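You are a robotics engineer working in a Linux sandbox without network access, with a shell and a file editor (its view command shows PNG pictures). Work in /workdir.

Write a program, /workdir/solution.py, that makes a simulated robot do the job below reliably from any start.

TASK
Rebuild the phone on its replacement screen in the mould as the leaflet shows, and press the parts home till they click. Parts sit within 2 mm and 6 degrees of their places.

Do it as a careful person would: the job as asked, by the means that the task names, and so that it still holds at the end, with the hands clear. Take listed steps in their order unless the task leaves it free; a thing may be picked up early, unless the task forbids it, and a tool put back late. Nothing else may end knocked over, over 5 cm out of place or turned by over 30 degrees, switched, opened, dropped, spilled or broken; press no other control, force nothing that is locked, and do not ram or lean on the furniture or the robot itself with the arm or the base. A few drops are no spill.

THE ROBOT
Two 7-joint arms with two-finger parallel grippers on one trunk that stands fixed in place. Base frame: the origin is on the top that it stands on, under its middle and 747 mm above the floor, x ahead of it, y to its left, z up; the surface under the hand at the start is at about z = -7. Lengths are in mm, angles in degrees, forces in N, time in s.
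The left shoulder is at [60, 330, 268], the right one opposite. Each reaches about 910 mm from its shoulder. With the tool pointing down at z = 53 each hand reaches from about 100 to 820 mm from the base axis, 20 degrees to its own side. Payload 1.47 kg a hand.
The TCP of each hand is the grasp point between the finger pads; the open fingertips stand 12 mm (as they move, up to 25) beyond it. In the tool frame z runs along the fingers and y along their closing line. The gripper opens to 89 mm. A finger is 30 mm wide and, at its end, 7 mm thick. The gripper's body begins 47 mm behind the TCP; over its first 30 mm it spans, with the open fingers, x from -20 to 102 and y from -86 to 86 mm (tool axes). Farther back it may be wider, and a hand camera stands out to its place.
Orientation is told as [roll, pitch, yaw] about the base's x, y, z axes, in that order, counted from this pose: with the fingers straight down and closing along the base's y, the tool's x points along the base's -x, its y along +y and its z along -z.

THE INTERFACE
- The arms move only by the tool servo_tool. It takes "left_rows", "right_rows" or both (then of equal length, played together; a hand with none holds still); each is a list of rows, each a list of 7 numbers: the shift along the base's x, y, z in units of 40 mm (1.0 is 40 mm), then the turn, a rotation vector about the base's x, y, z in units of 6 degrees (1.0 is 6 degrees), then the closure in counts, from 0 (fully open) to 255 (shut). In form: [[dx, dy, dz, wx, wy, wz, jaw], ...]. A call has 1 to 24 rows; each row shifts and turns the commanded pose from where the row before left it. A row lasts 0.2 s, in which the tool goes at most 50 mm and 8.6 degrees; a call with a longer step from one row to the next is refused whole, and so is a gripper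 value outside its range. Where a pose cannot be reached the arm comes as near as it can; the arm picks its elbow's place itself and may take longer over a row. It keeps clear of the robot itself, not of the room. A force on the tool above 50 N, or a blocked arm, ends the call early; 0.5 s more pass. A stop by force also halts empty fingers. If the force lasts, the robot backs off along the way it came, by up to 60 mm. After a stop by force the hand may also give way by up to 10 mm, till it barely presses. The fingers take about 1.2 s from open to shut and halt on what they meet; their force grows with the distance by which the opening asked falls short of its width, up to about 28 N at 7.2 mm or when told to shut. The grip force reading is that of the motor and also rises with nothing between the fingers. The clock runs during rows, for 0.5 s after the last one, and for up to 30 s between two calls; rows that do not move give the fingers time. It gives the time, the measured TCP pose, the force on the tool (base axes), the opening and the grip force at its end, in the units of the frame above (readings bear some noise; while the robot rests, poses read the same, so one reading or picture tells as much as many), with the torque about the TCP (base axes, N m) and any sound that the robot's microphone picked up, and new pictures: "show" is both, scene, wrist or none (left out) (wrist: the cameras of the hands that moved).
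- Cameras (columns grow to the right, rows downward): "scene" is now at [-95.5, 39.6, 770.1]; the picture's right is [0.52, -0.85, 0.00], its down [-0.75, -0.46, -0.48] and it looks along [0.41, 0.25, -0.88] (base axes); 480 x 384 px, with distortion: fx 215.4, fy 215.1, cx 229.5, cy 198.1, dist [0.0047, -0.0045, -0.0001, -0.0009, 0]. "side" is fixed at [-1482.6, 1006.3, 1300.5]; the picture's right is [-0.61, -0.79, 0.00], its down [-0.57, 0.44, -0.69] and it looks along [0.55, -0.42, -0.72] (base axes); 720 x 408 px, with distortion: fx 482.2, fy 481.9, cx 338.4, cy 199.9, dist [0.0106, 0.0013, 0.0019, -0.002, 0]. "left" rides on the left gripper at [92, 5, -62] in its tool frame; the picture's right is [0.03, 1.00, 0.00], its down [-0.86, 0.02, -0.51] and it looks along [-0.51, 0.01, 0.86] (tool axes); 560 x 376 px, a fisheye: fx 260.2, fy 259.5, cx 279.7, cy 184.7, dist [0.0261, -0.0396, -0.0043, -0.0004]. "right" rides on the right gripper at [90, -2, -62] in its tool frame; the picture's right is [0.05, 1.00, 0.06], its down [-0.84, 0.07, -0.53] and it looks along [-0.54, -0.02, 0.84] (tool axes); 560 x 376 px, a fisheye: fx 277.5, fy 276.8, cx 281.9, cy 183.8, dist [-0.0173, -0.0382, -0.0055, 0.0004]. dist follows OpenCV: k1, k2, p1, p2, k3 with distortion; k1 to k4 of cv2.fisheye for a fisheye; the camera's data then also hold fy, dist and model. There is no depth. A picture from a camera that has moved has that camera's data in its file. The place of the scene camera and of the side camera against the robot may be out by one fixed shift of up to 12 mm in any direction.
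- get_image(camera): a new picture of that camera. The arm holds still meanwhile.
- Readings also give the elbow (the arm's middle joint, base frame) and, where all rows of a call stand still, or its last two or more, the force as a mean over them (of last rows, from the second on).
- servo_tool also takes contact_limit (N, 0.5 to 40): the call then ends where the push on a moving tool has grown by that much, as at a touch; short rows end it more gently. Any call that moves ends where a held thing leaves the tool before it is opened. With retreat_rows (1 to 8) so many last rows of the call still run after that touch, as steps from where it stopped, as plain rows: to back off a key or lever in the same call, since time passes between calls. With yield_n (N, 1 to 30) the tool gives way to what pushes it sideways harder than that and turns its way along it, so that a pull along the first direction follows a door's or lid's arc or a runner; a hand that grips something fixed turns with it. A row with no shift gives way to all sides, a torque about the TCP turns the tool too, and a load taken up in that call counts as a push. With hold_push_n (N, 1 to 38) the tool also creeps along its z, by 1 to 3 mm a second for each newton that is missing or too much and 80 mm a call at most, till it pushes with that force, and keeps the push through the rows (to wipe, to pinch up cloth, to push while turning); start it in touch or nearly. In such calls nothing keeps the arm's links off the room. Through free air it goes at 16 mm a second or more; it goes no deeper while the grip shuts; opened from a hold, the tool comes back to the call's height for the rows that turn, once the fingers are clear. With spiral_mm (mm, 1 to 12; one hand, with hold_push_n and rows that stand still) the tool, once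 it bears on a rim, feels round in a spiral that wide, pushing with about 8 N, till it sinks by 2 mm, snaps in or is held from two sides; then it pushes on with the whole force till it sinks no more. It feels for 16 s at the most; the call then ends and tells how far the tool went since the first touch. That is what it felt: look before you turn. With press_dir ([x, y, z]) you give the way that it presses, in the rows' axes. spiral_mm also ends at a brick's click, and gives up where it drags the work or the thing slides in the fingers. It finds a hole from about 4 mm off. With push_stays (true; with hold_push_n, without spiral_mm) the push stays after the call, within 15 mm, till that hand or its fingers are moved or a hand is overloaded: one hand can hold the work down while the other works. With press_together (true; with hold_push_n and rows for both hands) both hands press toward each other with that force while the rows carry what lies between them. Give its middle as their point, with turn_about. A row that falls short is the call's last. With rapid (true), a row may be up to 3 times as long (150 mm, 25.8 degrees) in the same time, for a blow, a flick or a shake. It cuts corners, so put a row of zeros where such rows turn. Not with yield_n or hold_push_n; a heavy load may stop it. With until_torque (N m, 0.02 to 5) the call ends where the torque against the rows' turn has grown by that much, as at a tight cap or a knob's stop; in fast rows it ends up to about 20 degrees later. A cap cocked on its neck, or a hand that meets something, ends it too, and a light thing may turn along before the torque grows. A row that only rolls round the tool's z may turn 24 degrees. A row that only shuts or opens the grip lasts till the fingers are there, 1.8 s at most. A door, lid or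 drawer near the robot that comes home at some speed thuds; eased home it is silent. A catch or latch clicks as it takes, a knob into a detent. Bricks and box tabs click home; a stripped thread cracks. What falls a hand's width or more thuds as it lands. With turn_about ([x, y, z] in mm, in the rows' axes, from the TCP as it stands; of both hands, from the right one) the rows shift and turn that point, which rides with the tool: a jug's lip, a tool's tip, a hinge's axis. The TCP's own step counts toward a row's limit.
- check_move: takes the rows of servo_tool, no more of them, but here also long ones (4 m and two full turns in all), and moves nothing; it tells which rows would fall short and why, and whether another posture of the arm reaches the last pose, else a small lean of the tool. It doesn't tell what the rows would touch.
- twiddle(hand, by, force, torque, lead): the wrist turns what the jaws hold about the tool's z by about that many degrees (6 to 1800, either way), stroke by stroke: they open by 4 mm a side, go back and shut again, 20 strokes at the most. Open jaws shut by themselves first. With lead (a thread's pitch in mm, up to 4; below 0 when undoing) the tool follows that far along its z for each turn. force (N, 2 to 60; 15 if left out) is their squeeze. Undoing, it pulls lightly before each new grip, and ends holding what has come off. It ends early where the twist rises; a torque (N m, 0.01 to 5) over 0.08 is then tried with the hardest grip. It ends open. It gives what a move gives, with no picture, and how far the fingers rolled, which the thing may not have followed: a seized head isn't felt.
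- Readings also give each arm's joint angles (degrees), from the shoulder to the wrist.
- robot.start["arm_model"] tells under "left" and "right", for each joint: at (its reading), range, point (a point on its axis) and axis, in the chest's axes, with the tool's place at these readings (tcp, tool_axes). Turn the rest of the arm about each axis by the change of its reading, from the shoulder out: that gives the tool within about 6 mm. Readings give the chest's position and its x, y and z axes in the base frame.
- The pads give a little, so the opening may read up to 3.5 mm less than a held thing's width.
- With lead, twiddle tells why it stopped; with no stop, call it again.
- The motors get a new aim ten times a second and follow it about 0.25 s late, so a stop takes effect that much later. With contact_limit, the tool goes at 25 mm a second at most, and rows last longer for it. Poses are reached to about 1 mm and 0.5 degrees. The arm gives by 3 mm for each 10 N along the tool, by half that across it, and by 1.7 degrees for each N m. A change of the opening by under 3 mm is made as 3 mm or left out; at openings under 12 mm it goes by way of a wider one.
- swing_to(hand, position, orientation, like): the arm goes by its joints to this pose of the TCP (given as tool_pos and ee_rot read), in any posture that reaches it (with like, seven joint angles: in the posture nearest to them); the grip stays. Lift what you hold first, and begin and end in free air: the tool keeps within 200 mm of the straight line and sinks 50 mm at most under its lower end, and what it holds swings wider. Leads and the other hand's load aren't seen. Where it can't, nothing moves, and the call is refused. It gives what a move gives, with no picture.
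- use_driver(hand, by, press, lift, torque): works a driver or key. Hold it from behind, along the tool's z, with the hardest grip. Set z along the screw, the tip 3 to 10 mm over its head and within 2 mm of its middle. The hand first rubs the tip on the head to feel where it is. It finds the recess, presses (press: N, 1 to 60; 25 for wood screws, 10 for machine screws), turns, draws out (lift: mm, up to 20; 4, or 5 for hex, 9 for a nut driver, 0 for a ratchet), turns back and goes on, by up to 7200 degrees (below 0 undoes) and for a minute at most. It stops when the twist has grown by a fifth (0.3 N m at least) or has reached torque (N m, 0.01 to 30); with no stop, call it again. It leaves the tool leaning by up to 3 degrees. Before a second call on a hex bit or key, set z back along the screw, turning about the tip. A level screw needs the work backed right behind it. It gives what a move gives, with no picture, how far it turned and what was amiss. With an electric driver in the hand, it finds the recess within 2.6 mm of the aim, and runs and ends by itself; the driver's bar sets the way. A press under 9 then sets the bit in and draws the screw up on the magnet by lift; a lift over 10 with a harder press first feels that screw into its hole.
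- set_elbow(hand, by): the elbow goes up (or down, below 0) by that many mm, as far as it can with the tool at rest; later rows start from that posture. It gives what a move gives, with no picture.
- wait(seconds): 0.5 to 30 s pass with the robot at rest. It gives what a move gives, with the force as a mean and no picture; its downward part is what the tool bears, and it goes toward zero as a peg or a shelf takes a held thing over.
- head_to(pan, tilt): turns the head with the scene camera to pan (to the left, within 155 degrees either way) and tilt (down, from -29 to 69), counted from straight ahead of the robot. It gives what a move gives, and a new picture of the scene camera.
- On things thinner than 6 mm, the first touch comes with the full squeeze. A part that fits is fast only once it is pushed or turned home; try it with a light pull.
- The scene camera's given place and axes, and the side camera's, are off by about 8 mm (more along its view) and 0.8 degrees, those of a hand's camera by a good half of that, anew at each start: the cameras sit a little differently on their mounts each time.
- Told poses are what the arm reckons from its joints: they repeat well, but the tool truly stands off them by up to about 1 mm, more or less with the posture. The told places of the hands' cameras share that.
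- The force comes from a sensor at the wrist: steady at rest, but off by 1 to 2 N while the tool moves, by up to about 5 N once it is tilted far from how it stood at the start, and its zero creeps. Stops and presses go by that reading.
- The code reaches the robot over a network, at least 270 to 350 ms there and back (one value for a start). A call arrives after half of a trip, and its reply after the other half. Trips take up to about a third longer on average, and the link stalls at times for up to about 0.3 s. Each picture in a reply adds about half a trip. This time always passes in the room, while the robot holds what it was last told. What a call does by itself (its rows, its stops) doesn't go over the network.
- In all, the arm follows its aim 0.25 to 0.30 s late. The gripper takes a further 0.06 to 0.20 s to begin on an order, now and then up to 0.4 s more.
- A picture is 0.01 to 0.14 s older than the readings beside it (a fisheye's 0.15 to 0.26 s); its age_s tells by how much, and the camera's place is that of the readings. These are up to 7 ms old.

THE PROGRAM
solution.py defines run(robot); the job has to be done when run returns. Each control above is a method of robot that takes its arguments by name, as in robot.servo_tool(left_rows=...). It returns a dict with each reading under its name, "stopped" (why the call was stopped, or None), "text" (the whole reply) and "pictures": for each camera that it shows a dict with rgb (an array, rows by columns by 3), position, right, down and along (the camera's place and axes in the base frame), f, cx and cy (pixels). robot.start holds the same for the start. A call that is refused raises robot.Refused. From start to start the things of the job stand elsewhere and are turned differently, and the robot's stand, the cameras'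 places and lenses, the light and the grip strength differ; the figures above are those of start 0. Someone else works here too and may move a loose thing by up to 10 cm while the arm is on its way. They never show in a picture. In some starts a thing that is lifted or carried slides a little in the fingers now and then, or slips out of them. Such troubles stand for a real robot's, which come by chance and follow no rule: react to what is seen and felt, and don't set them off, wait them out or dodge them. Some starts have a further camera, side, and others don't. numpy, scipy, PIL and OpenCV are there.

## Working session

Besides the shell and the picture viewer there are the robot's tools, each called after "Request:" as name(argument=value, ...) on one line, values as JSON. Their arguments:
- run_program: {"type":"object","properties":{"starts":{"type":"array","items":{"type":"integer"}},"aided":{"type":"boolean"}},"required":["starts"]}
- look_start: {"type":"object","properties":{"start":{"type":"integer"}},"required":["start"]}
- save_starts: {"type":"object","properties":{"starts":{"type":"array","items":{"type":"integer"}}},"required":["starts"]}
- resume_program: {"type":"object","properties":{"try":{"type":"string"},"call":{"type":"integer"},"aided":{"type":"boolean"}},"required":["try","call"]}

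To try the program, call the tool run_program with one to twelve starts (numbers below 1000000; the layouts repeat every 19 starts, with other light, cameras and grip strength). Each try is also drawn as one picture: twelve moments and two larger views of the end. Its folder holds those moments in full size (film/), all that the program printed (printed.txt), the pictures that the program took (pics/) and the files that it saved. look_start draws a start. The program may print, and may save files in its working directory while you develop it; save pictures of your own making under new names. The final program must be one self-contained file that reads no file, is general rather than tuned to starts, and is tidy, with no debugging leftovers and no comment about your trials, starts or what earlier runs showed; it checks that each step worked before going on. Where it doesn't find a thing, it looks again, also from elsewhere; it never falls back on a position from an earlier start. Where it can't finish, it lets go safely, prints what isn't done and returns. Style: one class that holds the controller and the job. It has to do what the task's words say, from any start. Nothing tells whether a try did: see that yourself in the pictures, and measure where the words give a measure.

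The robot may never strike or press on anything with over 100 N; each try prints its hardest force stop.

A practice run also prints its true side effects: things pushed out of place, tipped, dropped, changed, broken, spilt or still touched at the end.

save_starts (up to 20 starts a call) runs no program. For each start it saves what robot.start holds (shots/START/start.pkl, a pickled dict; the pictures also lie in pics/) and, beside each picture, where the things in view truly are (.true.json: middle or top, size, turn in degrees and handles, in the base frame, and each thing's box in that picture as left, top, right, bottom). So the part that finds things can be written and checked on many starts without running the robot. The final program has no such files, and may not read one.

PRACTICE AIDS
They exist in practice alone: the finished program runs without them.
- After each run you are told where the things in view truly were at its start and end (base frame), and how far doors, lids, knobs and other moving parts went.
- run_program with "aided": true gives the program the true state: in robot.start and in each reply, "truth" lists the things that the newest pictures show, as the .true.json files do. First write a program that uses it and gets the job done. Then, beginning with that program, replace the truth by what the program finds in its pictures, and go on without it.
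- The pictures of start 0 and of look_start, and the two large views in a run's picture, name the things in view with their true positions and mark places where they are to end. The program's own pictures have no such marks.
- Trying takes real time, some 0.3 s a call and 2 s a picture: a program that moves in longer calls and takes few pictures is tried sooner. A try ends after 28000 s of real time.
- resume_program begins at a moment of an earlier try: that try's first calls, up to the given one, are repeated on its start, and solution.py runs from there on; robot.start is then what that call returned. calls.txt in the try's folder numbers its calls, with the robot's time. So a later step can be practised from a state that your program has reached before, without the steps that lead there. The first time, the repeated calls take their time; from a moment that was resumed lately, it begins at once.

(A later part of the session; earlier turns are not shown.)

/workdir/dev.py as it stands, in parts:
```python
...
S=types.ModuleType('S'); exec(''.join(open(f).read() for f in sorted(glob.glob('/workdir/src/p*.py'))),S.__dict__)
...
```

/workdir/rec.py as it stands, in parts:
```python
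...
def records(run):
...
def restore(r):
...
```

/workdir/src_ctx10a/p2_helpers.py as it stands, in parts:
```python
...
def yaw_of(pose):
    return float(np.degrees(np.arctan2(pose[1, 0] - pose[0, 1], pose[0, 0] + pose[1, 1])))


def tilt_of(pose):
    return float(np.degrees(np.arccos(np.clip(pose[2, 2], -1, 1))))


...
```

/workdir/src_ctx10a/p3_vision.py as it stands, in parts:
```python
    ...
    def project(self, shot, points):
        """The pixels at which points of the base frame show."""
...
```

```bash
cd /workdir && cat src/p0_head.py src/p1b_consts.py src/p5_find.py
```

```text
"""Rebuilds a phone in its mould, part by part, as the leaflet shows.

Things are found by matching drawn models of them against the pictures of the
hand cameras. Lengths are in mm, angles in degrees and forces in N.
"""
from itertools import product
from types import SimpleNamespace

import cv2
import numpy as np
from scipy.spatial.transform import Rotation

SEATS = {
    "mould": (0, 0, 0), "screen": (0, 0, 0), "frame": (0, 0, 2.1), "main board": (40.2, 0, 3.3),
    "camera": (50.4, 16.4, 3.3), "earpiece": (51.7, 0, 3.3), "socket board": (-47.3, 5.8, 3.3),
    "motor": (-46.8, -20, 3.3), "loudspeaker": (-47.3, 5.8, 5.4), "battery": (-6.8, 0, 3.3),
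    "shield": (33.9, 0, 6.0), "cover": (0, 0, 5.4),
}
ORDER = ("screen", "frame", "main board", "camera", "earpiece", "socket board", "motor", "loudspeaker",
         "battery", "shield", "cover")
SHELLS = ("screen", "frame", "cover")
UNCLIPPED = ("screen", "earpiece", "motor")
POCKETED = ("camera", "earpiece", "motor")
THIN = ("main board", "socket board", "shield")
# The angles about its long axis at which a part may come to lie when it falls.
ROLLS = {"camera": (0, 180, 90), "earpiece": (0, 180, 90), "motor": (0, 180, 90),
         "socket board": (0, 180), "loudspeaker": (0, 180), "shield": (0, 180)}
SYMMETRY = {"camera": 90, "earpiece": 180, "motor": 1}
# The weight of colour against brightness for the parts that only their colours give away.
VIVID = {"camera": 10.0, "shield": 5.0, "cover": 6.0}
# The level beyond which white is glare on a plain, glossy part.
GLOSSY = {"cover": 44}

# The tool's yaw and place on a part, the width between the pads, and how far the tips go under the part's bottom.
# The corners of a pedestal stand out beside the long edges of its part, so the grips by the ends come first.
GRIPS = {
    "screen": [(0, x, 0, 57, 3) for x in (0, -18, 18)],
    "frame": [(0, x, 0, 57, 2) for x in (0, -18, 18)],
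    "main board": [(0, -15, 0, 51, 1.7), (90, -6.3, 9, 18.6, 1.7)],
    "camera": [(0, 0, 0, 10.5, 0.6), (90, 0, 0, 10.5, 0.6)],
    "earpiece": [(90, 0, -4, 7, 0.6), (0, 0, 0, 13.5, 0.8)],
    "socket board": [(0, 0, 0, 34.8, 2), (90, 0, 0, 17.2, 1.7)],
    "motor": [(90, 0, 7, 9.7, 0.4), (0, 0, 0, 9.7, 0.4)],
    "loudspeaker": [(0, 0, 0, 32.8, 0.8), (90, 0, 0, 17.2, 0.7)],
    "battery": [(0, 0, 0, 46.4, -0.3), (90, 0, 0, 58, -0.3)],
    "shield": [(0, -12.5, 0, 50.4, 1.5), (90, 0, -4, 18.2, 1.5)],
    "cover": [(0, x, 0, 57, 0.8) for x in (0, -18, 18)],
}
# The yaw and the place of the shut fingers where they press a part and miss its neighbours.
PRESSES = {
    "frame": (0, -6, 0), "main board": (90, -6, 0), "camera": (0, -8, 0), "earpiece": (0, -10, 0),
    "socket board": (90, 0, 0), "motor": (90, 0, 8), "loudspeaker": (90, 0, 0), "shield": (90, 0, 0),
}

# Heights over the mould's pad.
MAT, TRAY, PLATE, PEDESTAL, PHONE, POST, HOVER, CARRY = -21.0, -14.8, -12.0, -7.2, 5.0, 7.2, 12.0, 16.0
# A small part turns over as it falls from here, where its middle is just beyond the edge of one of the mould's posts.
BRINK = (44.8, 38.3)
# A part that stands on its side falls on its back when it is let go at this slope.
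TOPPLE = 35.0

HANDS = ("left", "right")
OTHER = {"left": "right", "right": "left"}
SIDE = {"left": 1, "right": -1}
FULL_OPENING = 88.8
FINGER_WIDTH, FINGER_END = 30.0, 7.0
# The wrist's height over the TCP, and its distances from its own and from the other arm's base.
WRIST_HEIGHT, NEAREST, FARTHEST, NEAREST_OTHER = 225.0, 210.0, 715.0, 202.0
MOUNT_SPREAD = (6.0, 6.0, 6.0, 0.5, 0.5, 0.5)
ARM_WOBBLE = (0.15, 0.15, 0.15, 0.06, 0.06, 0.06, 0.0)
LIKE, SURE, VERY_LIKE = 0.55, 0.68, 0.75
# The lean of fingers that push a part from behind, and how deep those that drag it by its top are aimed.
WEDGE, SLIDE_DEPTH = 25.0, 1.5
LIGHT_PRESS, FULL_PRESS = 8.0, 37.0

    # ---- Finding things ----

    def record(self, tag, name, shots, **more):  # DEV
        import pickle  # DEV
        hand = shots[0].camera  # DEV
        self.records.append(dict(tag=tag, name=name, hand=hand, mount=self.mount[hand].copy(), scale=self.scale, gain=self.gain[hand].copy(), clock=self.reading["clock"], mould=self.mould.get(hand), phone=self.phone.copy(), seated=list(self.seated), truth=self.reading.get("truth"),  # DEV
                                 shots=[dict(lens={k: v for k, v in s.lens.items() if k != "rgb"}, tool=s.tool, opening=s.opening, total=int(s.lens["rgb"].sum())) for s in shots], **more))  # DEV
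        pickle.dump(self.records, open("records.pkl", "wb"))  # DEV

    def view(self, hand, target, wrist, height=55.0, offset=35.0):
        """A picture of a place from a height, with the camera on the side that an angle of the wrist gives."""
        yaw = self.polar(hand, target)[1] + 180 + wrist
        position = target + turn([0, 0, yaw]) @ (offset, 0, height)
        position[2] = max(position[2], self.mould[hand][2, 3] + 48)
        for arm, nearest, farthest in ((OTHER[hand], NEAREST_OTHER + 25, np.inf), (hand, NEAREST + 5, FARTHEST - 35)):
            distance, bearing = self.polar(arm, position)
            position = self.around(arm, np.clip(distance, nearest, farthest), bearing, position[2])
        shot = self.look(hand, pose_at(position, yaw))
        self.album.append(SimpleNamespace(hand=hand, picture=shot.lens, tool=shot.tool, opening=shot.opening,
                                          centre=np.array(target), radius=45 + 0.7 * height, handled=[]))
        return shot

    def two_views(self, hand, target):
        side = 1 if self.wrist_now(hand) > 0 else -1
        return [self.view(hand, target, side * wrist) for wrist in (80, -80)]

    def nearer_hand(self, place):
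        return min(HANDS, key=lambda hand: self.polar(hand, place)[0])

    def find_mould(self):
        """Finds the mould roughly with the head camera, turning the head and the arms aside if need be."""
        picture = self.robot.start["pictures"]["scene"]
        for pan, bearing in ((0, 10), (35, -20), (-35, 40), (0, 60), (None, None)):
            shot = self.make_shot("scene", picture)
            for peak in self.search(shot, "mould", np.array([280, 0, 15.0]), 520, 6):
                match = self.fit([shot], self.model("mould"), peak.pose, (20, 20, 0.01, 0.01, 0.01, 10), (1, 1))
                print("scene", match.pose[:3, 3].round(), round(yaw_of(match.pose)), round(match.likeness, 2))  # DEV
                if match.likeness > VERY_LIKE:
                    self.mould = {hand: match.pose.copy() for hand in HANDS}
                    return
            if pan is not None:
                for hand in HANDS:
                    self.park(hand, SIDE[hand] * bearing)
                picture = self.note(self.robot.head_to(pan=pan, tilt=62))["pictures"]["scene"]
        raise RuntimeError("the mould was not found")

    def calibrate(self, hand):
        """Measures the mould, its size and the place of a hand's camera together, from all round and by touch."""
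        model, centre = self.model("mould"), self.mould[hand][:3, 3].copy()
        self.make_room(hand, [centre])
        self.jaws(hand, FULL_OPENING)
        side = 1 if self.wrist_now(hand) > 0 else -1
        shots = [self.view(hand, centre, side * wrist, height, offset) for wrist, height, offset in
                 ((135, 110, 10), (85, 60, 30), (30, 130, 20), (-30, 60, 10), (-85, 100, 35), (-135, 60, 10))]
        self.mount[hand] = np.eye(4)
        sightings = []
        for shot in shots:
            guesses = [self.mould[hand]] + [peak.pose for peak in self.search(shot, "mould", centre, 60, 2)]
            match = max((self.fit([shot], model, guess, (10, 10, 10, 0.01, 0.01, 8), (6, 3)) for guess in guesses),
                        key=lambda match: match.likeness)
            sightings += [(shot.told[:3, :3], match.pose)] * (match.likeness > LIKE)
            print(round(match.likeness, 2), end=" ")  # DEV
        if len(sightings) < 2:
            raise RuntimeError(f"the {hand} hand does not see the mould")
        table = np.vstack([np.c_[np.eye(3), -axes] for axes, _ in sightings] + [0.1 * np.eye(3, 6, 3)])
        places = np.concatenate([pose[:3, 3] for _, pose in sightings] + [np.zeros(3)])
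        centre, shift = np.linalg.lstsq(table, places, rcond=None)[0].reshape(2, 3)
        self.mount[hand] = pose_at(shift)
        match = SimpleNamespace(pose=pose_at(centre, yaw_of(sum(pose for _, pose in sightings))))
        for levels in ((6, 4, 2), (1,)):
            match = self.fit(shots, model, match.pose, (12, 12, 12, 0.01, 0.01, 5), levels, calibrate=True, resize=True)
            for shot in shots:
                shot.clear = self.clear_pixels(shot)
        if match.likeness < LIKE:
            raise RuntimeError(f"the {hand} hand does not see the mould")
        self.mould[hand] = match.pose
        self.gain[hand] *= match.gain
        error = self.pad_height(hand) - match.pose[2, 3]
        self.mould[hand] = raised(match.pose, error)
        self.mount[hand][:3, 3] += shots[0].told[2, :3] * error
        print(self.mould[hand][:3, 3].round(2), round(yaw_of(match.pose), 2), between(np.eye(4), self.mount[hand]).round(2), round(self.scale, 4), round(match.likeness, 2))  # DEV
        self.record("cal", "mould", shots, pose=self.mould[hand])  # DEV

    def pad_height(self, hand):
        """Feels how high the mould's pad is, or its plate where the pad is too near an arm's base."""
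        spots = [(self.leaned_in_reach(hand, self.mould[hand] @ pose_at((0, y * self.scale, 50), yaw)), level)
                 for y, level in ((0, 0.0), (40, PLATE), (-40, PLATE)) for yaw in (0, 180)]
        above, level = min(spots, key=lambda spot: self.strain(hand, spot[0]) - spot[1] / 20)
        self.jaws(hand, 0)
        self.travel(hand, above)
        above = self.aim[hand]
        if not self.feel(hand, raised(above, level - 42), 2.0):
            raise RuntimeError(f"the {hand} hand does not feel the mould")
        self.play(hand, [raised(self.tool(hand), 4)] * 3)
        self.feel(hand, raised(self.aim[hand], -9), 0.7)
        height = self.fingertips(self.tool(hand), 0)[:, 2].min() - level * self.scale
        self.travel(hand, above)
        return height

    def overview(self, x, y, hand=None):
        """A picture from high over a spot on the table."""
        centre = carry(self.mould[self.working], (x, y, PEDESTAL))
        hand = hand or self.nearer_hand(centre)
        self.make_room(hand, [centre])
        self.jaws(hand, FULL_OPENING)
        wrist = 0 if self.polar(hand, centre)[0] < 250 else self.wrist_now(hand).clip(-80, 80)
        return self.view(hand, centre, wrist, 170, -10)

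    def survey(self):
        """Looks over the trays on both sides of the mould, and notes where each part lies."""
        best = {name: 0.4 for name in ORDER}
        for x, y in ((-370, 0), (-200, 0), (200, 0), (370, 0), (340, -70), (210, -70), (-210, -70), (-340, -70)):
            if y and min(best.values()) > 0.7:
                break
            shot, page = self.overview(x, y), self.album[-1]
            self.record("survey", None, [shot], centre=page.centre)  # DEV
            for name in ORDER:
                for peak in self.search(shot, name, page.centre, page.radius, 1) if best[name] < 0.88 else ():
                    if peak.score > best[name]:
                        best[name], self.places[name] = peak.score, peak.pose
        for name, place in self.places.items():
            self.stands[name], self.trails[name], self.last_seen[name] = place, [place[:3, 3]], len(self.album)
        print("survey", {n: (round(best[n], 2), *self.places[n][:2, 3].round().astype(int).tolist(), round(yaw_of(self.places[n]))) for n in self.places})  # DEV

    def backdrop(self, hand, pose):
        """What lies under a part that is at the mould."""
        if np.linalg.norm(pose[:3, 3] - self.mould[hand][:3, 3]) < 150:
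            return self.model("mould", *self.seated), self.mould[hand] @ self.phone
        return None

    def seat(self, hand, name):
        """Where a part is let go: in its place or, unless it lies the right way up, where it will tip over."""
        phone = self.mould[hand] @ self.phone
        if not self.roll[name]:
            return phone @ pose_at(np.multiply(SEATS[name], self.scale))
        if self.roll[name] == 90:
            return phone @ pose_at((0, 0, PHONE), axes=turn([0, -TOPPLE, 0]))
        brinks = [self.mould[hand] @ pose_at(np.r_[np.multiply(BRINK, sides), POST] * self.scale, 90)
                  for sides in ((-1, -1), (1, -1), (-1, 1), (1, 1))]
        return max(brinks, key=lambda brink: min(240, *(self.polar(arm, brink[:3, 3])[0] for arm in HANDS)))

    def each_way_up(self, name):
        """Sets a part's model on each of the faces in turn that the part may have landed on."""
        for self.roll[name] in ROLLS[name] if name in ROLLS and self.carried[name] else (0,):
            yield self.model(name)

    def shows_colour(self, shots, name, pose):
        """Tells whether the middle of a small part is coloured, as it is on the top alone."""
        top = self.model(name).corners[:, 2].max()
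        points = carry(pose, lattice((-1, -1, top), (1, 1, top), (3, 3, 1)))[None]
        return any(np.ptp(self.sample(shot, points)[0].mean((0, 1))) > 22 for shot in shots)

    def measure_phone(self, hand, shots):
        """Measures the mould anew, and where the phone lies in its play."""
        built = self.model("mould", *self.seated)
        whole = self.fit(shots, built, self.mould[hand], (1, 1, 0.3, 0.01, 0.01, 0.5), (3, 2))
        if whole.likeness < LIKE:
            print("   mould unlike", round(whole.likeness, 2))  # DEV
            return
        self.mould[hand] = whole.pose
        if "frame" in self.seated and len(shots) > 1:
            phone = self.fit(shots, self.model(*self.seated), whole.pose @ self.phone,
                             (0.7, 0.7, 0.01, 0.01, 0.01, 0.7), (2, 1), (self.model("mould"), whole.pose))
            if phone.visible > 0.4 and phone.likeness > LIKE:
                self.phone = np.linalg.inv(whole.pose) @ phone.pose

    def settle_fit(self, shots, name, guess, spread, backdrop, tilt=(12, 12)):
        """Fits a part at the slope of a guess, or at another slope where that matches clearly better."""
        model = self.model(name)
        levels = (3, 2, 1) if np.ptp(model.corners[:, :2], axis=0).min() > 15 else (2, 1)
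        level = self.fit(shots, model, guess, (*spread[:3], 0.01, 0.01, spread[3]), levels, backdrop)
        sloping = self.fit(shots, model, guess, (*spread[:3], *tilt, spread[3]), (2, 1), backdrop, start=level.pose)
        return sloping if sloping.likeness > level.likeness + 0.02 else level

    def headings(self, name, pose):
        """A pose found from above, and its reverse for a part on its side, which looks the same both ways from there."""
        return [pose, pose @ pose_at((0, 0, 0), 180)][:1 + (self.roll[name] == 90)]

    def pick_out(self, shots, name, guess, backdrop):
        """Matches of a part anywhere near a guess in two pictures, at any height."""
        model, matches, coarse = self.model(name), [], 2 if name in POCKETED else 3
        pad = self.mould[shots[0].camera][2, 3]
        for shot, other in (shots, shots[::-1]):
            eye = self.eye(shot)[:3, 3]
            for peak in self.search(shot, name, guess[:3, 3], 30, 2):
                ray = peak.pose[:3, 3] - eye
                poses = [pose_at(eye + ray * (pad + z - eye[2]) / ray[2], yaw_of(heading))
                         for z in np.arange(MAT, HOVER, 3.0) for heading in self.headings(name, peak.pose)]
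                pose = max(poses, key=lambda pose: self.compare(other, model, pose, coarse).likeness)
                matches.append(self.settle_fit(shots, name, pose, (4, 4, 4, 12), backdrop))
        return matches

    def locate(self, hand, name):
        """Measures a part from close by. Gives its likeness, or 0 unless it is about where it was thought to be."""
        laid_in, last = self.at_seat(hand, name), self.places.pop(name)
        guess, middle = levelled(last), last[:3, 3]
        self.make_room(hand, [middle, self.mould[hand][:3, 3]])
        shots = self.close_shots = self.two_views(hand, middle)
        if self.backdrop(hand, guess):
            self.measure_phone(hand, [self.without(shot, name, guess) for shot in shots])
        backdrop, matches = self.backdrop(hand, guess), []
        for model in self.each_way_up(name):
            body = model.boxes[0].mean(0) * (1, 1, 0) * self.scale
            guesses = [guess, guess @ pose_at(body, model.symmetry / 2) @ pose_at(-body)] + [last] * (tilt_of(last) > 6)
            matches += [self.settle_fit(shots, name, pose, (4, 4, 4, 15), backdrop) for pose in guesses]
        if max(match.credit - 0.15 * bool(match.roll) for match in matches) < VERY_LIKE:
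            matches += [match for _ in self.each_way_up(name) for match in self.pick_out(shots, name, guess, backdrop)]
        for match in matches:
            self.roll[name] = match.roll
            match.credit -= self.bare_stand(name, match.pose)
            if match.credit > LIKE and name in POCKETED and match.roll != 90:
                match.credit -= 0.25 * (self.shows_colour(shots, name, match.pose) == bool(match.roll))
            if match.credit > LIKE and match.roll:
                match.credit -= self.seen_before(hand, name, match)
            askew = laid_in and abs(wrap(yaw_of(match.pose) - yaw_of(guess), self.model(name).symmetry)) > 25
            match.score = match.credit - apart(match.pose[:3, 3], middle) / 300 - 0.05 * bool(match.roll) - 0.15 * askew
        best = max(matches, key=lambda match: match.score)
        print(" locate", name, hand, best.roll or "", {r: round(max(m.credit for m in matches if m.roll == r), 2) for r in {m.roll for m in matches}}, len(matches), "off guess", between(guess, best.pose).round(1), "z", round(best.pose[2, 3] - self.mould[hand][2, 3], 2))  # DEV
        self.record("locate", name, shots, guess=guess, pose=best.pose, likeness=best.likeness, roll=best.roll)  # DEV
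        self.roll[name], self.matches = best.roll, matches  # DEV
        if best.credit < LIKE:
            self.misses[name].append(middle)
            return 0.0
        self.places[name], self.roll[name] = best.pose, best.roll
        for page in self.album:
            page.handled.append((name, best.pose))
        return best.credit * (apart(best.pose[:3, 3], middle) < 25)

    def old_shot(self, page):
        """The picture on a page of the album, less the parts that have been handled since."""
        shot = self.make_shot(page.hand, page.picture, page.tool, page.opening)
        for name, pose in page.handled:
            shot = self.without(shot, name, pose, 2.5)
        return shot

    def bare_stand(self, name, pose):
        """What speaks against a match at a pedestal whose part has been handled, as a bare one looks like a part."""
        near = any(self.carried[other] and apart(stand[:3, 3], pose[:3, 3]) < 8 for other, stand in self.stands.items())
        return near * (0.4 if self.roll[name] else 0.2) * (name not in SHELLS)

    def seen_before(self, hand, name, match, earlier=None):
        """What speaks against a match for a lost part: that the same was there to be seen before the loss."""
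        middle = match.pose[:3, 3]
        pages = [page for page in self.album[:self.last_seen[name]] if apart(page.centre, middle) < page.radius]
        if not self.carried[name] or not (earlier or pages):
            return 0.0
        before = self.fit([earlier or self.old_shot(pages[-1])], self.model(name), match.pose,
                          (2, 2, 0.01, 0.01, 0.01, 3), (2, 1), self.backdrop(hand, match.pose))
        return max(before.likeness * np.sqrt(before.visible) - match.likeness + 0.35, 0)

    def second_looks(self, name):
        """Pictures of where a lost part may be, each with its page and, if there is one, the same view before."""
        pages = self.album[:self.last_seen[name]]
        numbers = []
        for point in self.trails[name]:
            numbers += [k for k, page in enumerate(pages) if apart(page.centre, point) < page.radius - 10][:-3:-1]
        numbers += [k for k, page in enumerate(pages) if page.radius > 150][:4]
        for page in (pages[k] for k in dict.fromkeys(numbers)):
            self.make_room(page.hand, [page.centre])
            self.jaws(page.hand, np.clip(page.opening, 0, FULL_OPENING))
            yield self.look(page.hand, page.tool), page, self.old_shot(page)
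        for x, y in product(range(-450, 451, 150), (-90, 60)):
            yield self.overview(x, y), self.album[-1], None

    def sightings(self, name, shot, page, earlier):
        """Where a picture seems to show a lost part: a score, a pose and a roll for each place."""
        mould = self.mould[page.hand][:3, 3]
        for model in self.each_way_up(name):
            peaks = self.search(shot, name, np.r_[page.centre[:2], mould[2] + TRAY], page.radius, 4, earlier)
            if apart(page.centre, mould) < page.radius + 40:
                peaks += self.search(shot, name, mould + (0, 0, PHONE), 70, 2, earlier)
            for peak in peaks:
                match = max((self.settle_fit([shot], name, pose, (4, 4, 4, 12), self.backdrop(page.hand, pose))
                             for pose in self.headings(name, peak.pose)), key=lambda match: match.credit)
                doubts = bool(model.roll) + 2 * sum(apart(miss, match.pose[:3, 3]) < 20 for miss in self.misses[name])
                astray = min((apart(point, match.pose[:3, 3]) for point in self.trails[name]), default=0)
                score = match.credit + peak.bonus - 0.1 * doubts - min(astray / 1000, 0.2)
                if score > 0.3:
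                    score -= self.bare_stand(name, match.pose) + self.seen_before(page.hand, name, match, earlier)
                    yield score, match.pose, model.roll

    def look_round(self, name):
        """Looks for a lost part back along its way and then all over the mat, less choosy with each picture."""
        best = (0.3, None, 0)
        for count, (shot, page, earlier) in enumerate(self.second_looks(name)):
            best = max([best, *self.sightings(name, shot, page, earlier)], key=lambda sighting: sighting[0])
            self.record("again", name, [shot] + [earlier] * bool(earlier), centre=page.centre, radius=page.radius, pose=best[1], handled=list(page.handled))  # DEV
            if best[0] > 0.97 - 0.02 * count:
                break
        if best[1] is None:
            raise LookupError(f"the {name} was not found")
        print("   sighting", count, round(best[0], 2), best[1][:3, 3].round(), best[2])  # DEV
        self.places[name], self.roll[name] = best[1:]
```

```bash
cd /workdir && cp -r src src_ctx10a && sed -n 212,241p src/p6_job.py; cat e_flip.py | head -60; cat lg.sh
```

```text
        return goal

    # ---- Handling a part ----

    def offset(self, hand, name):
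        """How a part lies against its seat: a shift and a rotation vector in the seat's axes."""
        step = np.linalg.inv(self.seat(hand, name)) @ self.places[name]
        yaw = yaw_of(step)
        return between(np.eye(4), step @ pose_at((0, 0, 0), wrap(yaw, self.model(name).symmetry) - yaw))

    def at_seat(self, hand, name):
        """Tells whether a part lies so near its seat that it can be slid home."""
        offset, slack = self.offset(hand, name), 4 if name in POCKETED else 7
        return (not self.roll[name] and np.hypot(*offset[:2]) < slack
                and max(abs(offset[5]), np.hypot(*offset[3:5])) < 25)

    def lying(self, hand, name):
        """The pose of a part; at its seat, that one of its like poses which is nearest to the seat's."""
        return moved(self.seat(hand, name), self.offset(hand, name)) if self.at_seat(hand, name) else self.places[name]

    def close_on(self, hand, width):
        """Closes the fingers gently on a part; at full speed they would ride up over a thin edge."""
        for gap in (width + 1.3, width - 2.0) if width > 15 else (0,):
            self.jaws(hand, gap)

    def pick(self, hand, name, way):
        """Takes a part up, and gives the tool's pose in the part's axes."""
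        place, fallen = way.take @ np.linalg.inv(way.grip), self.fallen(hand, name)
        opening = max(way.width + 8, 15.0)
        self.tried += way.keys


class PhoneBuilder(PhoneBuilder):
    forcing = None
    flipped = ()

    def seat(self, hand, name):
        if self.forcing != name:
            return super().seat(hand, name)
        self.roll[name] = 180
        pose = super().seat(hand, name)
        self.roll[name] = 0
        if name in POCKETED and self.low:
            y = self.on_table(pose[:3, 3])[1]
            pose = self.mould[hand] @ pose_at((0, np.sign(y) * (49.8 * self.scale + 1.6), PLATE), 90)
        return pose

    def fetch(self, hand, name, sure):
        if name in ROLLS and name not in self.flipped:
            self.flipped += (name,)
            self.forcing, self.low = name, int(self.reading["clock"] * 10) % 2 == 0
            print("FORCED FLIP", self.low and name in POCKETED)
            try:
                step = super().fetch(hand, name, sure)
                self.places[name][2, 3] = self.mould[hand][2, 3] + TRAY
                return step
            finally:
                self.forcing = None
        return super().fetch(hand, name, sure)

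    def install(self, name, *a):
        if name in ("battery", "cover"): return
        try:
            super().install(name, *a)
        except (RuntimeError, LookupError) as e:
            print("!!! NOT SEATED", name, e)
            if name in ("screen", "frame"): raise
            self.recover(self.working); self.roll[name] = 0; self.places.pop(name, None)

    def look_round(self, name):
        self.rounds = getattr(self, "rounds", []) + [name]
        if self.rounds.count(name) > 4: raise LookupError("gave up")
        super().look_round(name)

    def check_loose_parts(self):
        pass
#!/bin/bash
# lg.sh RUN [from-part] [to-part]   env W=width, N=max lines per part
f=$(ls -d /workdir/runs/$1)/log.txt
sed -E 's/ +\| [0-9.]+ (stopped: )?touch.*//; s/ +\| [0-9.]+ / |/; s/  +/ /g; s/\[ /[/g; s/ \]/]/g; s/off guess //; s/(^| |\[|-)0\./\1./g; s/locate [a-z ]*(l|r)(eft|ight)/L \1/; s/stopped in row [0-9]+ \([a-z]+ hand\): //; s/; the commanded.*//; s/ \(the readings.*//; s/Trying again/TA/; s/ phone \[[^]]*\]//; s/, /,/g; s/last look/ll/' $f | grep -v '^\s*$' | awk -v a="== $2" -v b="== $3" -v n=${N:-1000} 'BEGIN{p=(a=="== ")} /^==/{k=0} b!="== "&&index($0,b)==1{if(p)exit} a!="== "&&index($0,a)==1{p=1} p&&k++<n' | cut -c1-${W:-150}
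```

```bash
cd /workdir && ls runs 2>/dev/null | tail -8; ls -d */ | head -30; grep -n "^==\|Stopped\|!!!" $(ls -d */048_start120)/log.txt | head -40
```

```text
047_start129
047_start2
047_start67
047_start84
048_start113
048_start114
048_start117
048_start120
__pycache__/
pics/
runs/
shots/
src/
src_ctx10a/
src_ctx3/
src_ctx4/
src_ctx6a/
src_ctx7a/
src_ctx8a/
src_ctx9a/
src_ctx9b/
start0/
v/
5:== screen 178.0
15:== frame 295.2
26:== main board 399.8
37:== camera 498.7
79:== earpiece 977.5
133:!!! NOT SEATED earpiece the earpiece would not go home
134:== socket board 1844.8
173:== motor 2406.3
230:== loudspeaker 3292.5
249:== shield 3533.3
```

```bash
cd /workdir && W=170 ./lg.sh 048_start120 earpiece socket
```

```text
== earpiece 977.5
 L l {0: .94} 2 [-.3 .4 -.1 -. -. -4.7] z -6.96
FORCED FLIP False
 way left (0,0,0,0,0,0,.6,0) .3 risk .0 r 250 274
 ll .86 1.0 [.39 -.2 -.02] grip False [-.34 .25 -.] 7.2 6.8 [.1 . -.5] lifted 6.8 [-.6 .1 -.4]
 held .77 .5 [.02 .1 -. -. . -.] put 0 True [.2 -.82 .55] fall .6
 L l {0: .85,90: .69,180: .38} 18 [2.3 -7.5 2.7 -. -. 176.9] z -12.17
 way left (1,180,-13,180,0,0,6.1,0) 4.8 risk .0 r 289 258
 ll .88 .99 [-.03 .16 .01] grip True [-.13 -.29 1.82] 13.8 14.1 [-.1 .3 -.4] lifted 14.1 [.2 . -.4]
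 |the held thing left the tool
TA: the earpiece did not get to the mould.
 sighting 10 .81 [298. 201. 25.] 0
 L l 180 {0: .05,90: .52,180: .56} 18 [17.8 .9 -4.2 -. -. -49.2] z 1.61
 way left (0,0,0,0,0,0,.6,0) 12.7 risk 12.4 r 258 274
 rest ('left',4) 2.5 touch 25 1.95 slid [-24.1 . -.] [-24.1 .3 -11.2 .1] [. .1 -.4]
 L l 180 {0: .04,90: .62,180: .79} 16 [24.7 1.8 .5 . . -.5] z 2.15
 way left (0,0,0,0,0,0,.6,0) 12.7 risk 12.4 r 258 274
 rest ('left',2) 2.2 touch 18 -.76 slid [23.7 2.1 -.] [3.1 -1.2 2.2 .2] [-.1 .6 .7]
 L l 180 {0: .05,90: .65,180: .8} 16 [25. 2.1 -.8 . . .2] z 1.39
 L l 180 {0: .26,90: .47,180: .87} 18 [-.1 .1 .5 -. -. -.7] z 1.96
 way left (0,0,0,0,0,0,.6,0) 12.7 risk 12.4 r 258 274
 rest ('left',2) 2.5 touch 18 -.42 slid [23.6 2.5 -.] [3.1 1. 2.2 .1] [-.6 2. 2.9]
 L l 180 {0: .08,90: .68,180: .81} 16 [24.9 2.3 -.3 -. . -.] z 1.66
 way left (0,0,0,0,0,0,.6,0) 12.7 risk 12.4 r 258 274
 rest ('left',4) 2.4 touch 25 1.75 slid [-24. . .] [-13.7 .2 -5.5 .] [.4 -.7 .3]
 L l 180 {0: .06,90: .64,180: .81} 16 [25.5 2.5 . -. . .5] z 1.68
 L l 180 {0: .25,90: .56,180: .88} 18 [-.3 .1 .1 -. -. .1] z 1.74
 way left (0,0,0,0,0,0,.6,0) 12.7 risk 12.4 r 258 274
 rest ('left',4) 2.1 touch 25 1.42 slid [-24. .1 -.] [-12.4 .3 -4.9 -.] [.6 -.2 1.1]
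 L l 180 {0: .01,90: .72,180: .81} 16 [24.4 2.1 .1 -. . -.4] z 1.85
 way left (0,0,0,0,0,0,.6,0) 12.7 risk 12.4 r 258 274
 rest ('left',4) 1.7 touch 21 1.76 slid [-25.1 -1.4 -.] [-13.9 -. -4.4 -.] [.6 -1.1 1.4]
 L l 180 {0: .16,90: .64,180: .82} 18 [20.7 14.1 -.4 -. . .5] z 1.49
 L l 180 {0: .28,90: .72,180: .88} 18 [-.2 .4 .5 -. -. -.1] z 1.93
 way left (0,0,0,0,0,0,.6,0) 12.7 risk 12.4 r 258 274
 rest ('left',4) 1.5 touch 25 1.71 slid [-24. .1 -.] [-11.3 . -4.5 -.3] [.6 .1 1.1]
 L l 180 {0: .06,90: .68,180: .8} 16 [24.9 1.6 -.1 -. . -.6] z 1.76
 way left (0,0,0,0,0,0,.6,0) 12.7 risk 12.4 r 259 275
 rest ('left',2) 3.1 touch 18 -.03 slid [19.3 14.6 .] [.6 -.1 1.2 .1] [-.2 . .7]
 L l 180 {0: .03,90: .58,180: .83} 18 [20.6 14.8 -.1 -. . 1.2] z 1.73
 L l 180 {0: .15,90: .49,180: .87} 18 [-.3 .4 -.2 -. -. -.3] z 1.57
 way left (0,0,0,0,0,0,.6,0) 12.7 risk 12.4 r 258 274
 rest ('left',4) 2.6 touch 25 2.23 slid [-24. .1 .] [-11.3 -.1 -4.6 -.] [1.2 -.2 1.]
 L l 180 {0: .06,90: .71,180: .81} 16 [24.9 2. .2 -. . .1] z 1.81
 way left (0,0,0,0,0,0,.6,0) 12.7 risk 12.4 r 258 274
 rest ('left',4) 2.2 touch 21 1.74 slid [-25. -1.4 -.] [-12.8 -.3 -4. -.] [1.2 .2 .4]
 L l 180 {0: .06,90: .53,180: .83} 18 [20.7 14.1 .3 -. . -.9] z 2.06
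 L l 180 {0: .07,90: .59,180: .88} 18 [-.1 .3 -.3 . -. -.2] z 1.77
 way left (0,0,0,0,0,0,.6,0) 12.7 risk 12.4 r 258 274
 rest ('left',4) 2.0 touch 25 1.85 slid [-24. -. .] [-11.3 .1 -4.9 -.1] [.6 .1 1.]
 L l 180 {0: .07,90: .7,180: .8} 16 [25. 2.3 .2 -. . .7] z 1.9
 L l 180 {0: .13,90: .56,180: .85} 17 [-.1 .3 .1 . -. .2] z 1.98
 way left (0,0,0,0,0,0,.6,0) 12.7 risk 12.4 r 258 274
 rest ('left',4) 1.6 touch 21 1.69 slid [-25.1 -1.3 .] [-24.6 . -8.9 .] [-.4 1.2 .6]
!!! NOT SEATED earpiece the earpiece would not go home
```

```bash
cd /workdir && W=170 ./lg.sh 048_start120 shield; echo; W=170 ./lg.sh 048_start114 loudspeaker shield
```

```text
== shield 3533.3
 L l {0: .89} 6 [-5.1 1.2 -.3 . -. 179.8] z -7.32
FORCED FLIP False
 way left (0,180,0,0,0,0,.0,0) .3 risk .0 r 283 261
 ll .87 1.0 [-.45 .05 .04] grip False [-.72 .38 -.33] 51.5 51.7 [-.1 1.3 -1.] lifted 51.7 [. . -.3]
 held .64 .93 [.11 .07 .14 . . .18] put 0 True [.39 .1 .57] fall .0
 L l {0: .94,180: .59} 12 [26.2 .7 -7.3 . . -1.4] z -22.07
 L l {0: .93,180: .61} 4 [.1 .2 -. -. -. .] z -22.03
 way left (0,180,0,0,12,0,.0,12) 9.2 risk 3.0 r 307 249
 ll .93 1.0 [.17 .43 .01] TA: something is in the way of the shield.
 L r {0: .95,180: .7} 4 [.3 .3 .1 . -. .1] z -22.07
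 way right (0,0,0,0,-12,0,.0,12) 10.1 risk 3.0 r 706 599
 ll .96 .64 [.38 -.25 -.06] TA: something is in the way of the shield.
 L r {0: .94,180: .7} 4 [-.1 -.2 .3 -. -. .] z -21.72
 way right (0,0,0,0,-12,0,.0,12) 13.1 risk 3.0 r 705 599
 ll .96 .67 [.32 -.13 -.04] TA: something is in the way of the shield.
 L l {0: .94,180: .62} 4 [-.2 -.1 -.3 -. -. -.2] z -21.9
 way left (1,180,0,0,0,0,2.0,0) 13.9 risk 12.8 r 301 243
 rest ('left',0) 2.2 touch 18 .6 slid [-12.9 -10.2 -.] [-1.1 -1.3 1.3 -.1] [.3 -.1 1.9]
 L l {0: .93,180: .63} 10 [-10.1 13.5 .1 . -. .] z -22.0
 way left (0,180,0,0,12,0,.0,12) 9.2 risk 3.0 r 307 249
 ll .93 1.0 [.11 .54 .07] TA: something is in the way of the shield.
 L r {0: .94,180: .69} 4 [.3 .2 .2 . -. .1] z -21.76
 way right (0,0,0,0,-12,0,.0,12) 10.1 risk 3.0 r 706 599
 ll .96 .67 [.19 .04 -.06] grip True [.27 .69 .27] 51.8 51.7 [-.8 -1.2 7.5] lifted 51.7 [.1 -.1 -.4]
 held .57 .95 [-.34 -.11 -.1 .43 -1.2 -.04] put 0 True [.03 . 1.17] fall .0
 L r {0: .81,180: .14} 4 [.2 .2 .5 -. . -.7] z 7.39
 offset [-.09 .03 1.26 -.05 -.03 -.68]
 rest ('right',0) .0 touch 0 1.78 |heard: snap
pressed [. . 11.] [.77 -1.06 .18] True
 L r {0: .85,180: .07} 4 [-.3 .1 -1.4 -. . .] z 6.08
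 offset [-.16 .07 -.04 -.05 -.03 -.61]
END 3950.2 8

== loudspeaker 1549.4
 L l {0: .91} 2 [1.5 -2.5 1.4 -. . 3.3] z -5.76
FORCED FLIP False
 way left (1,0,0,0,0,0,.7,0) 1.4 risk 1.0 r 241 271
 ll .88 1.0 [-.02 .5 -.09] grip False [-.6 1.31 .94] 17.0 17.2 [.6 -2.3 3.8] lifted 17.2 [-.1 . .]
 held .91 .85 [-.2 .28 .04 . -. -.13] put 2 False [.24 .17 -.33] fall .0
 L l 180 {0: .64,180: .9} 12 [30. 4.6 -6.9 . . 39.] z -21.67
 L l 180 {0: .65,180: .89} 11 [-. -. .2 . -. .2] z -21.54
 way left (1,0,9,180,0,0,.7,0) 1.3 risk .0 r 307 272
 ll .87 .99 [-.25 .23 -.05] TA: something is in the way of the loudspeaker.
 L l 180 {0: .65,180: .88} 11 [.1 -. .1 . . .1] z -21.5
 way left (0,180,-13,0,0,0,.0,0) 2.5 risk .0 r 312 284
 ll .86 1.0 [-.18 .11 .01] TA: something is in the way of the loudspeaker.
 L l 180 {0: .66,180: .9} 4 [-. .1 -.2 . -. -.1] z -21.63
 way left (1,180,9,0,0,0,.7,0) 2.8 risk .0 r 307 272
 ll .85 .99 [.04 -.33 -.02] TA: something is in the way of the loudspeaker.
 L l 180 {0: .65,180: .88} 11 [-. -.1 .5 . -. .3] z -21.3
 way left (0,180,17,180,0,0,.8,0) 4.2 risk .0 r 315 255
 ll .87 .99 [-.04 -.47 -.06] grip True [.37 -.67 1.11] 32.5 32.3 [-.1 -.2 3.9] lifted 32.3 [. -.1 -.4]
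 held .53 .95 [.28 -.01 -.03 -. -. -.24] put 0 False [-.12 -.19 -.26] fall .0
 L l {0: .92,180: .27} 12 [25.7 -8.3 -7.1 . . 159.6] z -21.9
 L l {0: .92,180: .23} 4 [.4 .1 .6 -. . .2] z -21.35
 way left (0,0,-13,0,0,0,2.6,0) 3.3 risk .0 r 310 239
 ll .93 1.0 [-.09 -.01 -.12] grip True [-.18 -.21 .98] 32.5 32.3 [.5 -.2 3.8] lifted 32.3 [. . -.1]
 held .78 .9 [-.49 -.08 -.14 -. . -.06] put 0 False [-.07 -.06 -.22] fall 1.5
 L l {0: .83,180: .02} 4 [.1 -.2 -.1 . . .] z 6.46
 offset [-.22 -.03 1.1 -.03 -.01 .01]
 rest ('left',2) .0 touch 0 1.74 |heard: snap
pressed [-2. -3. 19.] [.61 -.06 .04] True
 L l {0: .85,180: .12} 4 [.2 .4 -1.4 . . -.1] z 5.22
 offset [.06 -.04 -.14 -.03 -.02 .04]
```

```bash
cd /workdir; grep -n "def tip_length" -A 8 src/*.py; grep -n "def clear_pixels" -A 30 src/p3_vision.py; sed -n 1,30p src/p1_models.py; cat rec.py
```

```text
src/p3_vision.py:66:    def tip_length(opening):
src/p3_vision.py-67-        """How far the fingertips stand beyond the TCP; they swing on links 55 mm long."""
src/p3_vision.py-68-        return float(np.sqrt(55.0 ** 2 - (opening / 2 - 8.9) ** 2)) - 30.0
src/p3_vision.py-69-
src/p3_vision.py-70-    def sample(self, shot, points, coarse=1):
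src/p3_vision.py-71-        """The colours that a picture shows at a grid of points, and where they are in clear view."""
src/p3_vision.py-72-        if coarse not in shot.blurred:
src/p3_vision.py-73-            shot.blurred[coarse] = blur(shot.rgb, 0.7 * coarse) if coarse > 1 else shot.rgb
src/p3_vision.py-74-        pixels = self.project(shot, points).astype(np.float32)
35:    def clear_pixels(self, shot):
36-        """1 where a picture shows the room, 0 where it shows the gripper or the rim of the lens."""
37-        clear = np.zeros(shot.rgb.shape[:2], np.uint8)
38-        clear[2:-2, 2:-2] = 1
39-        if shot.tool is None:
40-            return clear
41-        rows, columns = np.indices(clear.shape)
42-        clear[np.hypot(columns - shot.lens["cx"], rows - shot.lens["cy"]) > 0.475 * clear.shape[1]] = 0
43-        slack = 7.0 if np.allclose(self.mount[shot.camera], np.eye(4)) else 0.8
44-        tip, half = -self.tip_length(shot.opening), shot.opening / 2
45-        boxes = [(20, -60, 60, 44, 60)]
46-        for reach, thick, low, high in ((15, 7, 0, 12), (15, 13, 12, 30), (19, 32, 30, 70)):
47-            boxes += [(reach, half, half + thick, tip + low, tip + high),
48-                      (reach, -half - thick, -half, tip + low, tip + high)]
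49-        for reach, y0, y1, z0, z1 in boxes:
50-            self.blank(clear, shot, shot.tool, np.array([-reach, y0, z0]) - slack, np.array([reach, y1, z1]) + slack)
51-        return clear
52-
53-    def blank(self, clear, shot, pose, low, high):
54-        """Takes the pixels that show a box out of the clear view."""
55-        pixels = self.project(shot, carry(pose, lattice(low, high, (5, 5, 2))))
56-        cv2.fillConvexPoly(clear, cv2.convexHull(np.rint(pixels).astype(np.int32)), 0)
57-
58-    def without(self, shot, name, pose, margin=1.5):
59-        """A picture less what a part hides in it."""
60-        rest = SimpleNamespace(**{**vars(shot), "clear": shot.clear.copy()})
61-        corners = self.model(name).corners * self.scale
62-        self.blank(rest.clear, shot, pose, corners.min(0) - margin, corners.max(0) + margin)
63-        return rest
64-
65-    @staticmethod
COLOURS = {
    "plate": (123, 124, 127), "white": (176, 167, 160), "orange": (203, 107, 60), "steel": (138, 133, 127),
    "black": (30, 29, 30), "grey": (43, 42, 42), "rest": (50, 49, 52), "label": (178, 173, 172),
    "print": (105, 101, 99), "amber": (172, 100, 28), "green": (45, 77, 56), "copper": (125, 85, 58),
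    "gold": (145, 117, 58), "brass": (108, 86, 40), "blue": (40, 49, 108), "cover": (44, 51, 87),
    "navy": (41, 47, 60), "lens": (33, 49, 82), "red": (126, 49, 41), "yellow": (167, 132, 41),
}
SHAPES = {
    "mould": [
        ("plate", -84.3, 84.3, -49.8, 49.8, -20, -12, 5),
        ("label", -30, 30, -47.5, -40.6, -12, -12, 0),
        ("print", -27.5, 27.5, -45.3, -42.8, -12, -12, 0),
        ("steel", -79, -73, -44.6, -38.6, -12, -11, 3),
        ("steel", -79, -73, 38.6, 44.6, -12, -11, 3),
        ("steel", 73, 79, -44.6, -38.6, -12, -11, 3),
        ("steel", 73, 79, 38.6, 44.6, -12, -11, 3),
        ("grey", -53.9, 53.9, -21.3, 21.3, -12, 0, 0),
        ("white", -52, -37.6, 29.2, 36.4, -12, 7.2, 1),
        ("white", -52, -37.6, -36.4, -29.2, -12, 7.2, 1),
        ("white", -67.8, -60.6, 11, 22.4, -12, 7.2, 1),
        ("white", -67.8, -60.6, -22.4, -11, -12, 7.2, 1),
        ("orange", 37.6, 52, 29.2, 36.4, -12, 7.2, 1),
        ("orange", 37.6, 52, -36.4, -29.2, -12, 7.2, 1),
        ("orange", 60.6, 67.8, 11, 22.4, -12, 7.2, 1),
        ("orange", 60.6, 67.8, -22.4, -11, -12, 7.2, 1),
    ],
    "screen": [
        ("black", -60, 60, -28.5, 28.5, 0, 1.6, 7.5),
        ("steel", -59.7, 59.7, -28.2, 28.2, 1.6, 2.1, 7.2),
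        ("grey", -57.3, -50.7, -19.3, 19.3, 2.1, 2.1, 0),
from dev import *
_G=pickle.load(open('/workdir/gains.pkl','rb'))
def records(run):
    d=sorted(glob.glob(f'/workdir/runs/{run}*'))[0]; R=pickle.load(open(d+'/records.pkl','rb'))
    idx={}
    for f in sorted(glob.glob(d+'/pics/*.json')):
        if 'true' not in f: idx.setdefault(tuple(np.round(json.load(open(f))['position'],1)),[]).append(f[:-5]+'.png')
    keys=list(idx); K=np.array(keys)
    for r in R:
        r['dir']=d; r.setdefault('gain',_G.get((run,r['hand']),np.ones(3)))
        for s in r['shots']:
            dd=np.linalg.norm(K-np.array(s['lens']['position']),axis=1); s['files']=[f for k in np.flatnonzero(dd<0.3) for f in idx[keys[k]]]
    return R
_B=fake(9)
def restore(r):
    B=_B; h=r['hand']; B.mount[h]=r['mount'].copy(); B.scales={k:r['scale'] for k in S.HANDS}; B.mould={k:r['mould'].copy() for k in S.HANDS}; B.phone=r['phone'].copy(); B.seated=list(r['seated']); B.working=h; B.roll={n:(r.get("roll") or 180*bool(r.get("upturned")))*(n==r["name"]) for n in S.SHAPES}; B.gain[h]=np.float32(r['gain'])
    shots=[]
    for s in r['shots']:
        for f in s['files']:
            rgb=cv2.imread(f)[...,::-1]
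            if int(rgb.sum())==s['total']: break
        else: raise KeyError('picture missing')
        shots.append(B.make_shot(h,dict(s['lens'],rgb=rgb.copy()),s['tool'],s['opening']))
    return B,shots
```

```bash
cd /workdir && cat > u58.py <<'E'
from rec import *
import sys
np.set_printoptions(suppress=True,precision=1,linewidth=200)
R=records(sys.argv[1])
for r in R:
    if r['tag']=='pre' and r['name']==sys.argv[2]:
        M=np.linalg.inv(r['mould']); P=M@r['pose']; T=M@r['shots'][0]['tool']
        print(round(r['clock']), r['hand'], 'part',P[:3,3],round(S.yaw_of(P)),'tool',T[:3,3],round(S.yaw_of(T)),round(S.tilt_of(T)),'open',r['shots'][0]['opening'], r['shots'][0]['files'][0].split('/')[-1])
E
python3 u58.py 048_start114 loudspeaker; python3 u58.py 048_start120 shield; grep -n "loudspeaker" -A1 runs/048_start114/log.txt | grep -n "in the way" | head; head -c 600 runs/048_start114/calls.txt
```

```text
1577 left part [ 176.7 -132.7   -5.8] -168 tool [ 176.4 -132.7   37.7] -78 0 open 24.8 548_left.png
1669 left part [-49.4  68.  -21.5] -51 tool [-41.8  72.5  37.9] 39 0 open 24.4 574_left.png
1711 left part [-49.4  67.5 -21.5] 130 tool [-57.9  77.5  36.7] -51 0 open 40.5 582_left.png
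1753 left part [-49.2  67.8 -21.6] 129 tool [-41.8  73.   38.4] 40 0 open 25.6 592_left.png
1793 left part [-49.7  67.3 -21.3] -50 tool [-60.   80.3  35.2] 130 0 open 40.5 600_left.png
1876 left part [-35.8  64.1 -21.4] -110 tool [-31.6  75.9  35.7] -110 0 open 39.6 622_left.png
3560 left part [-241.1  -24.7   -7.3] -175 tool [-229.   -23.4   33.1] 5 0 open 60.0 1044_left.png
3628 left part [-46.8  65.8 -22. ] 89 tool [-46.2  71.5  35. ] -92 12 open 58.5 1064_left.png
3686 right part [-46.7  66.3 -22.1] 89 tool [-46.7  72.2  35.6] 88 12 open 60.0 1078_right.png
3723 right part [-46.7  66.2 -21.7] 89 tool [-46.6  72.2  37.1] 89 12 open 60.0 1087_right.png
3807 left part [-46.8  65.8 -22. ] 89 tool [-45.8  71.   34.8] -92 12 open 59.3 1112_left.png
3865 right part [-46.9  66.3 -21.8] 89 tool [-46.8  72.2  36.2] 89 12 open 60.0 1125_right.png
11:136:  last look 0.87 0.99 [-0.25  0.23 -0.05] Trying again: something is in the way of the loudspeaker.
14:139:  last look 0.86 1.0 [-0.18  0.11  0.01] Trying again: something is in the way of the loudspeaker.
17:142:  last look 0.85 0.99 [ 0.04 -0.33 -0.02] Trying again: something is in the way of the loudspeaker.
1 1.7 s servo_tool
2 3.6 s servo_tool
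3 6.5 s servo_tool
4 8.3 s servo_tool
5 15.5 s servo_tool
6 18.7 s servo_tool
7 22.1 s servo_tool
8 25.8 s servo_tool
9 29.2 s servo_tool
10 32.4 s servo_tool
11 39.2 s servo_tool
12 44.9 s servo_tool
13 47.8 s servo_tool
14 51.8 s servo_tool
15 53.2 s servo_tool
16 55.6 s servo_tool
17 57.5 s servo_tool
18 60.3 s servo_tool
19 62.2 s servo_tool
20 77.0 s servo_tool
21 82.1 s servo_tool
22 85.3 s servo_tool
23 88.7 s servo_tool
24 92.2 s servo_tool
25 95.6 s servo_tool
26 98.8 s servo_tool
27 104.8 s servo_tool
28 110.2 s servo_tool
29 114.2 s servo_tool
3
```

```bash
cd /workdir && cat > u59.py <<'E'
from rec import *
import sys
np.set_printoptions(suppress=True,precision=1,linewidth=200)
R=records('048_start120')
L=[r for r in R if r['tag']=='locate' and r['name']=='earpiece']
for r in L[1:5]:
    M=np.linalg.inv(r['mould']); P=M@r['pose']; print(round(r['clock']),P[:3,3],round(S.yaw_of(P)),r['roll'],r['pose'][:3,3])
print((np.linalg.inv(r['mould'])@[439,111,0,1]))
ims=[]
for r in (L[2],L[5]):
    B,shots=restore(r)
    for s in shots:
        u,v=B.project(s,r['pose'][None,:3,3])[0].astype(int); im=cv2.copyMakeBorder(s.lens['rgb'],60,60,60,60,0)[v:v+120,u:u+120]
        im=cv2.resize(im,None,fx=3,fy=3,interpolation=cv2.INTER_CUBIC); cv2.circle(im,(180,180),40,(255,0,0),1); ims.append(im)
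cv2.imwrite('v/a.png',np.hstack(ims)[...,::-1])
E
python3 u59.py
```

```text
1046 [-38.2  41.3 -12.2] -93 0 [334.3 299.8   7.2]
1208 [53.1  0.6  1.6] -179 180 [285.3 212.6  21. ]
1263 [53.   0.7  2.1] -180 180 [285.5 212.4  21.6]
1300 [52.9  0.8  1.4] -180 180 [285.6 212.4  20.8]
[139.4 163.1 -19.4   1. ]
```

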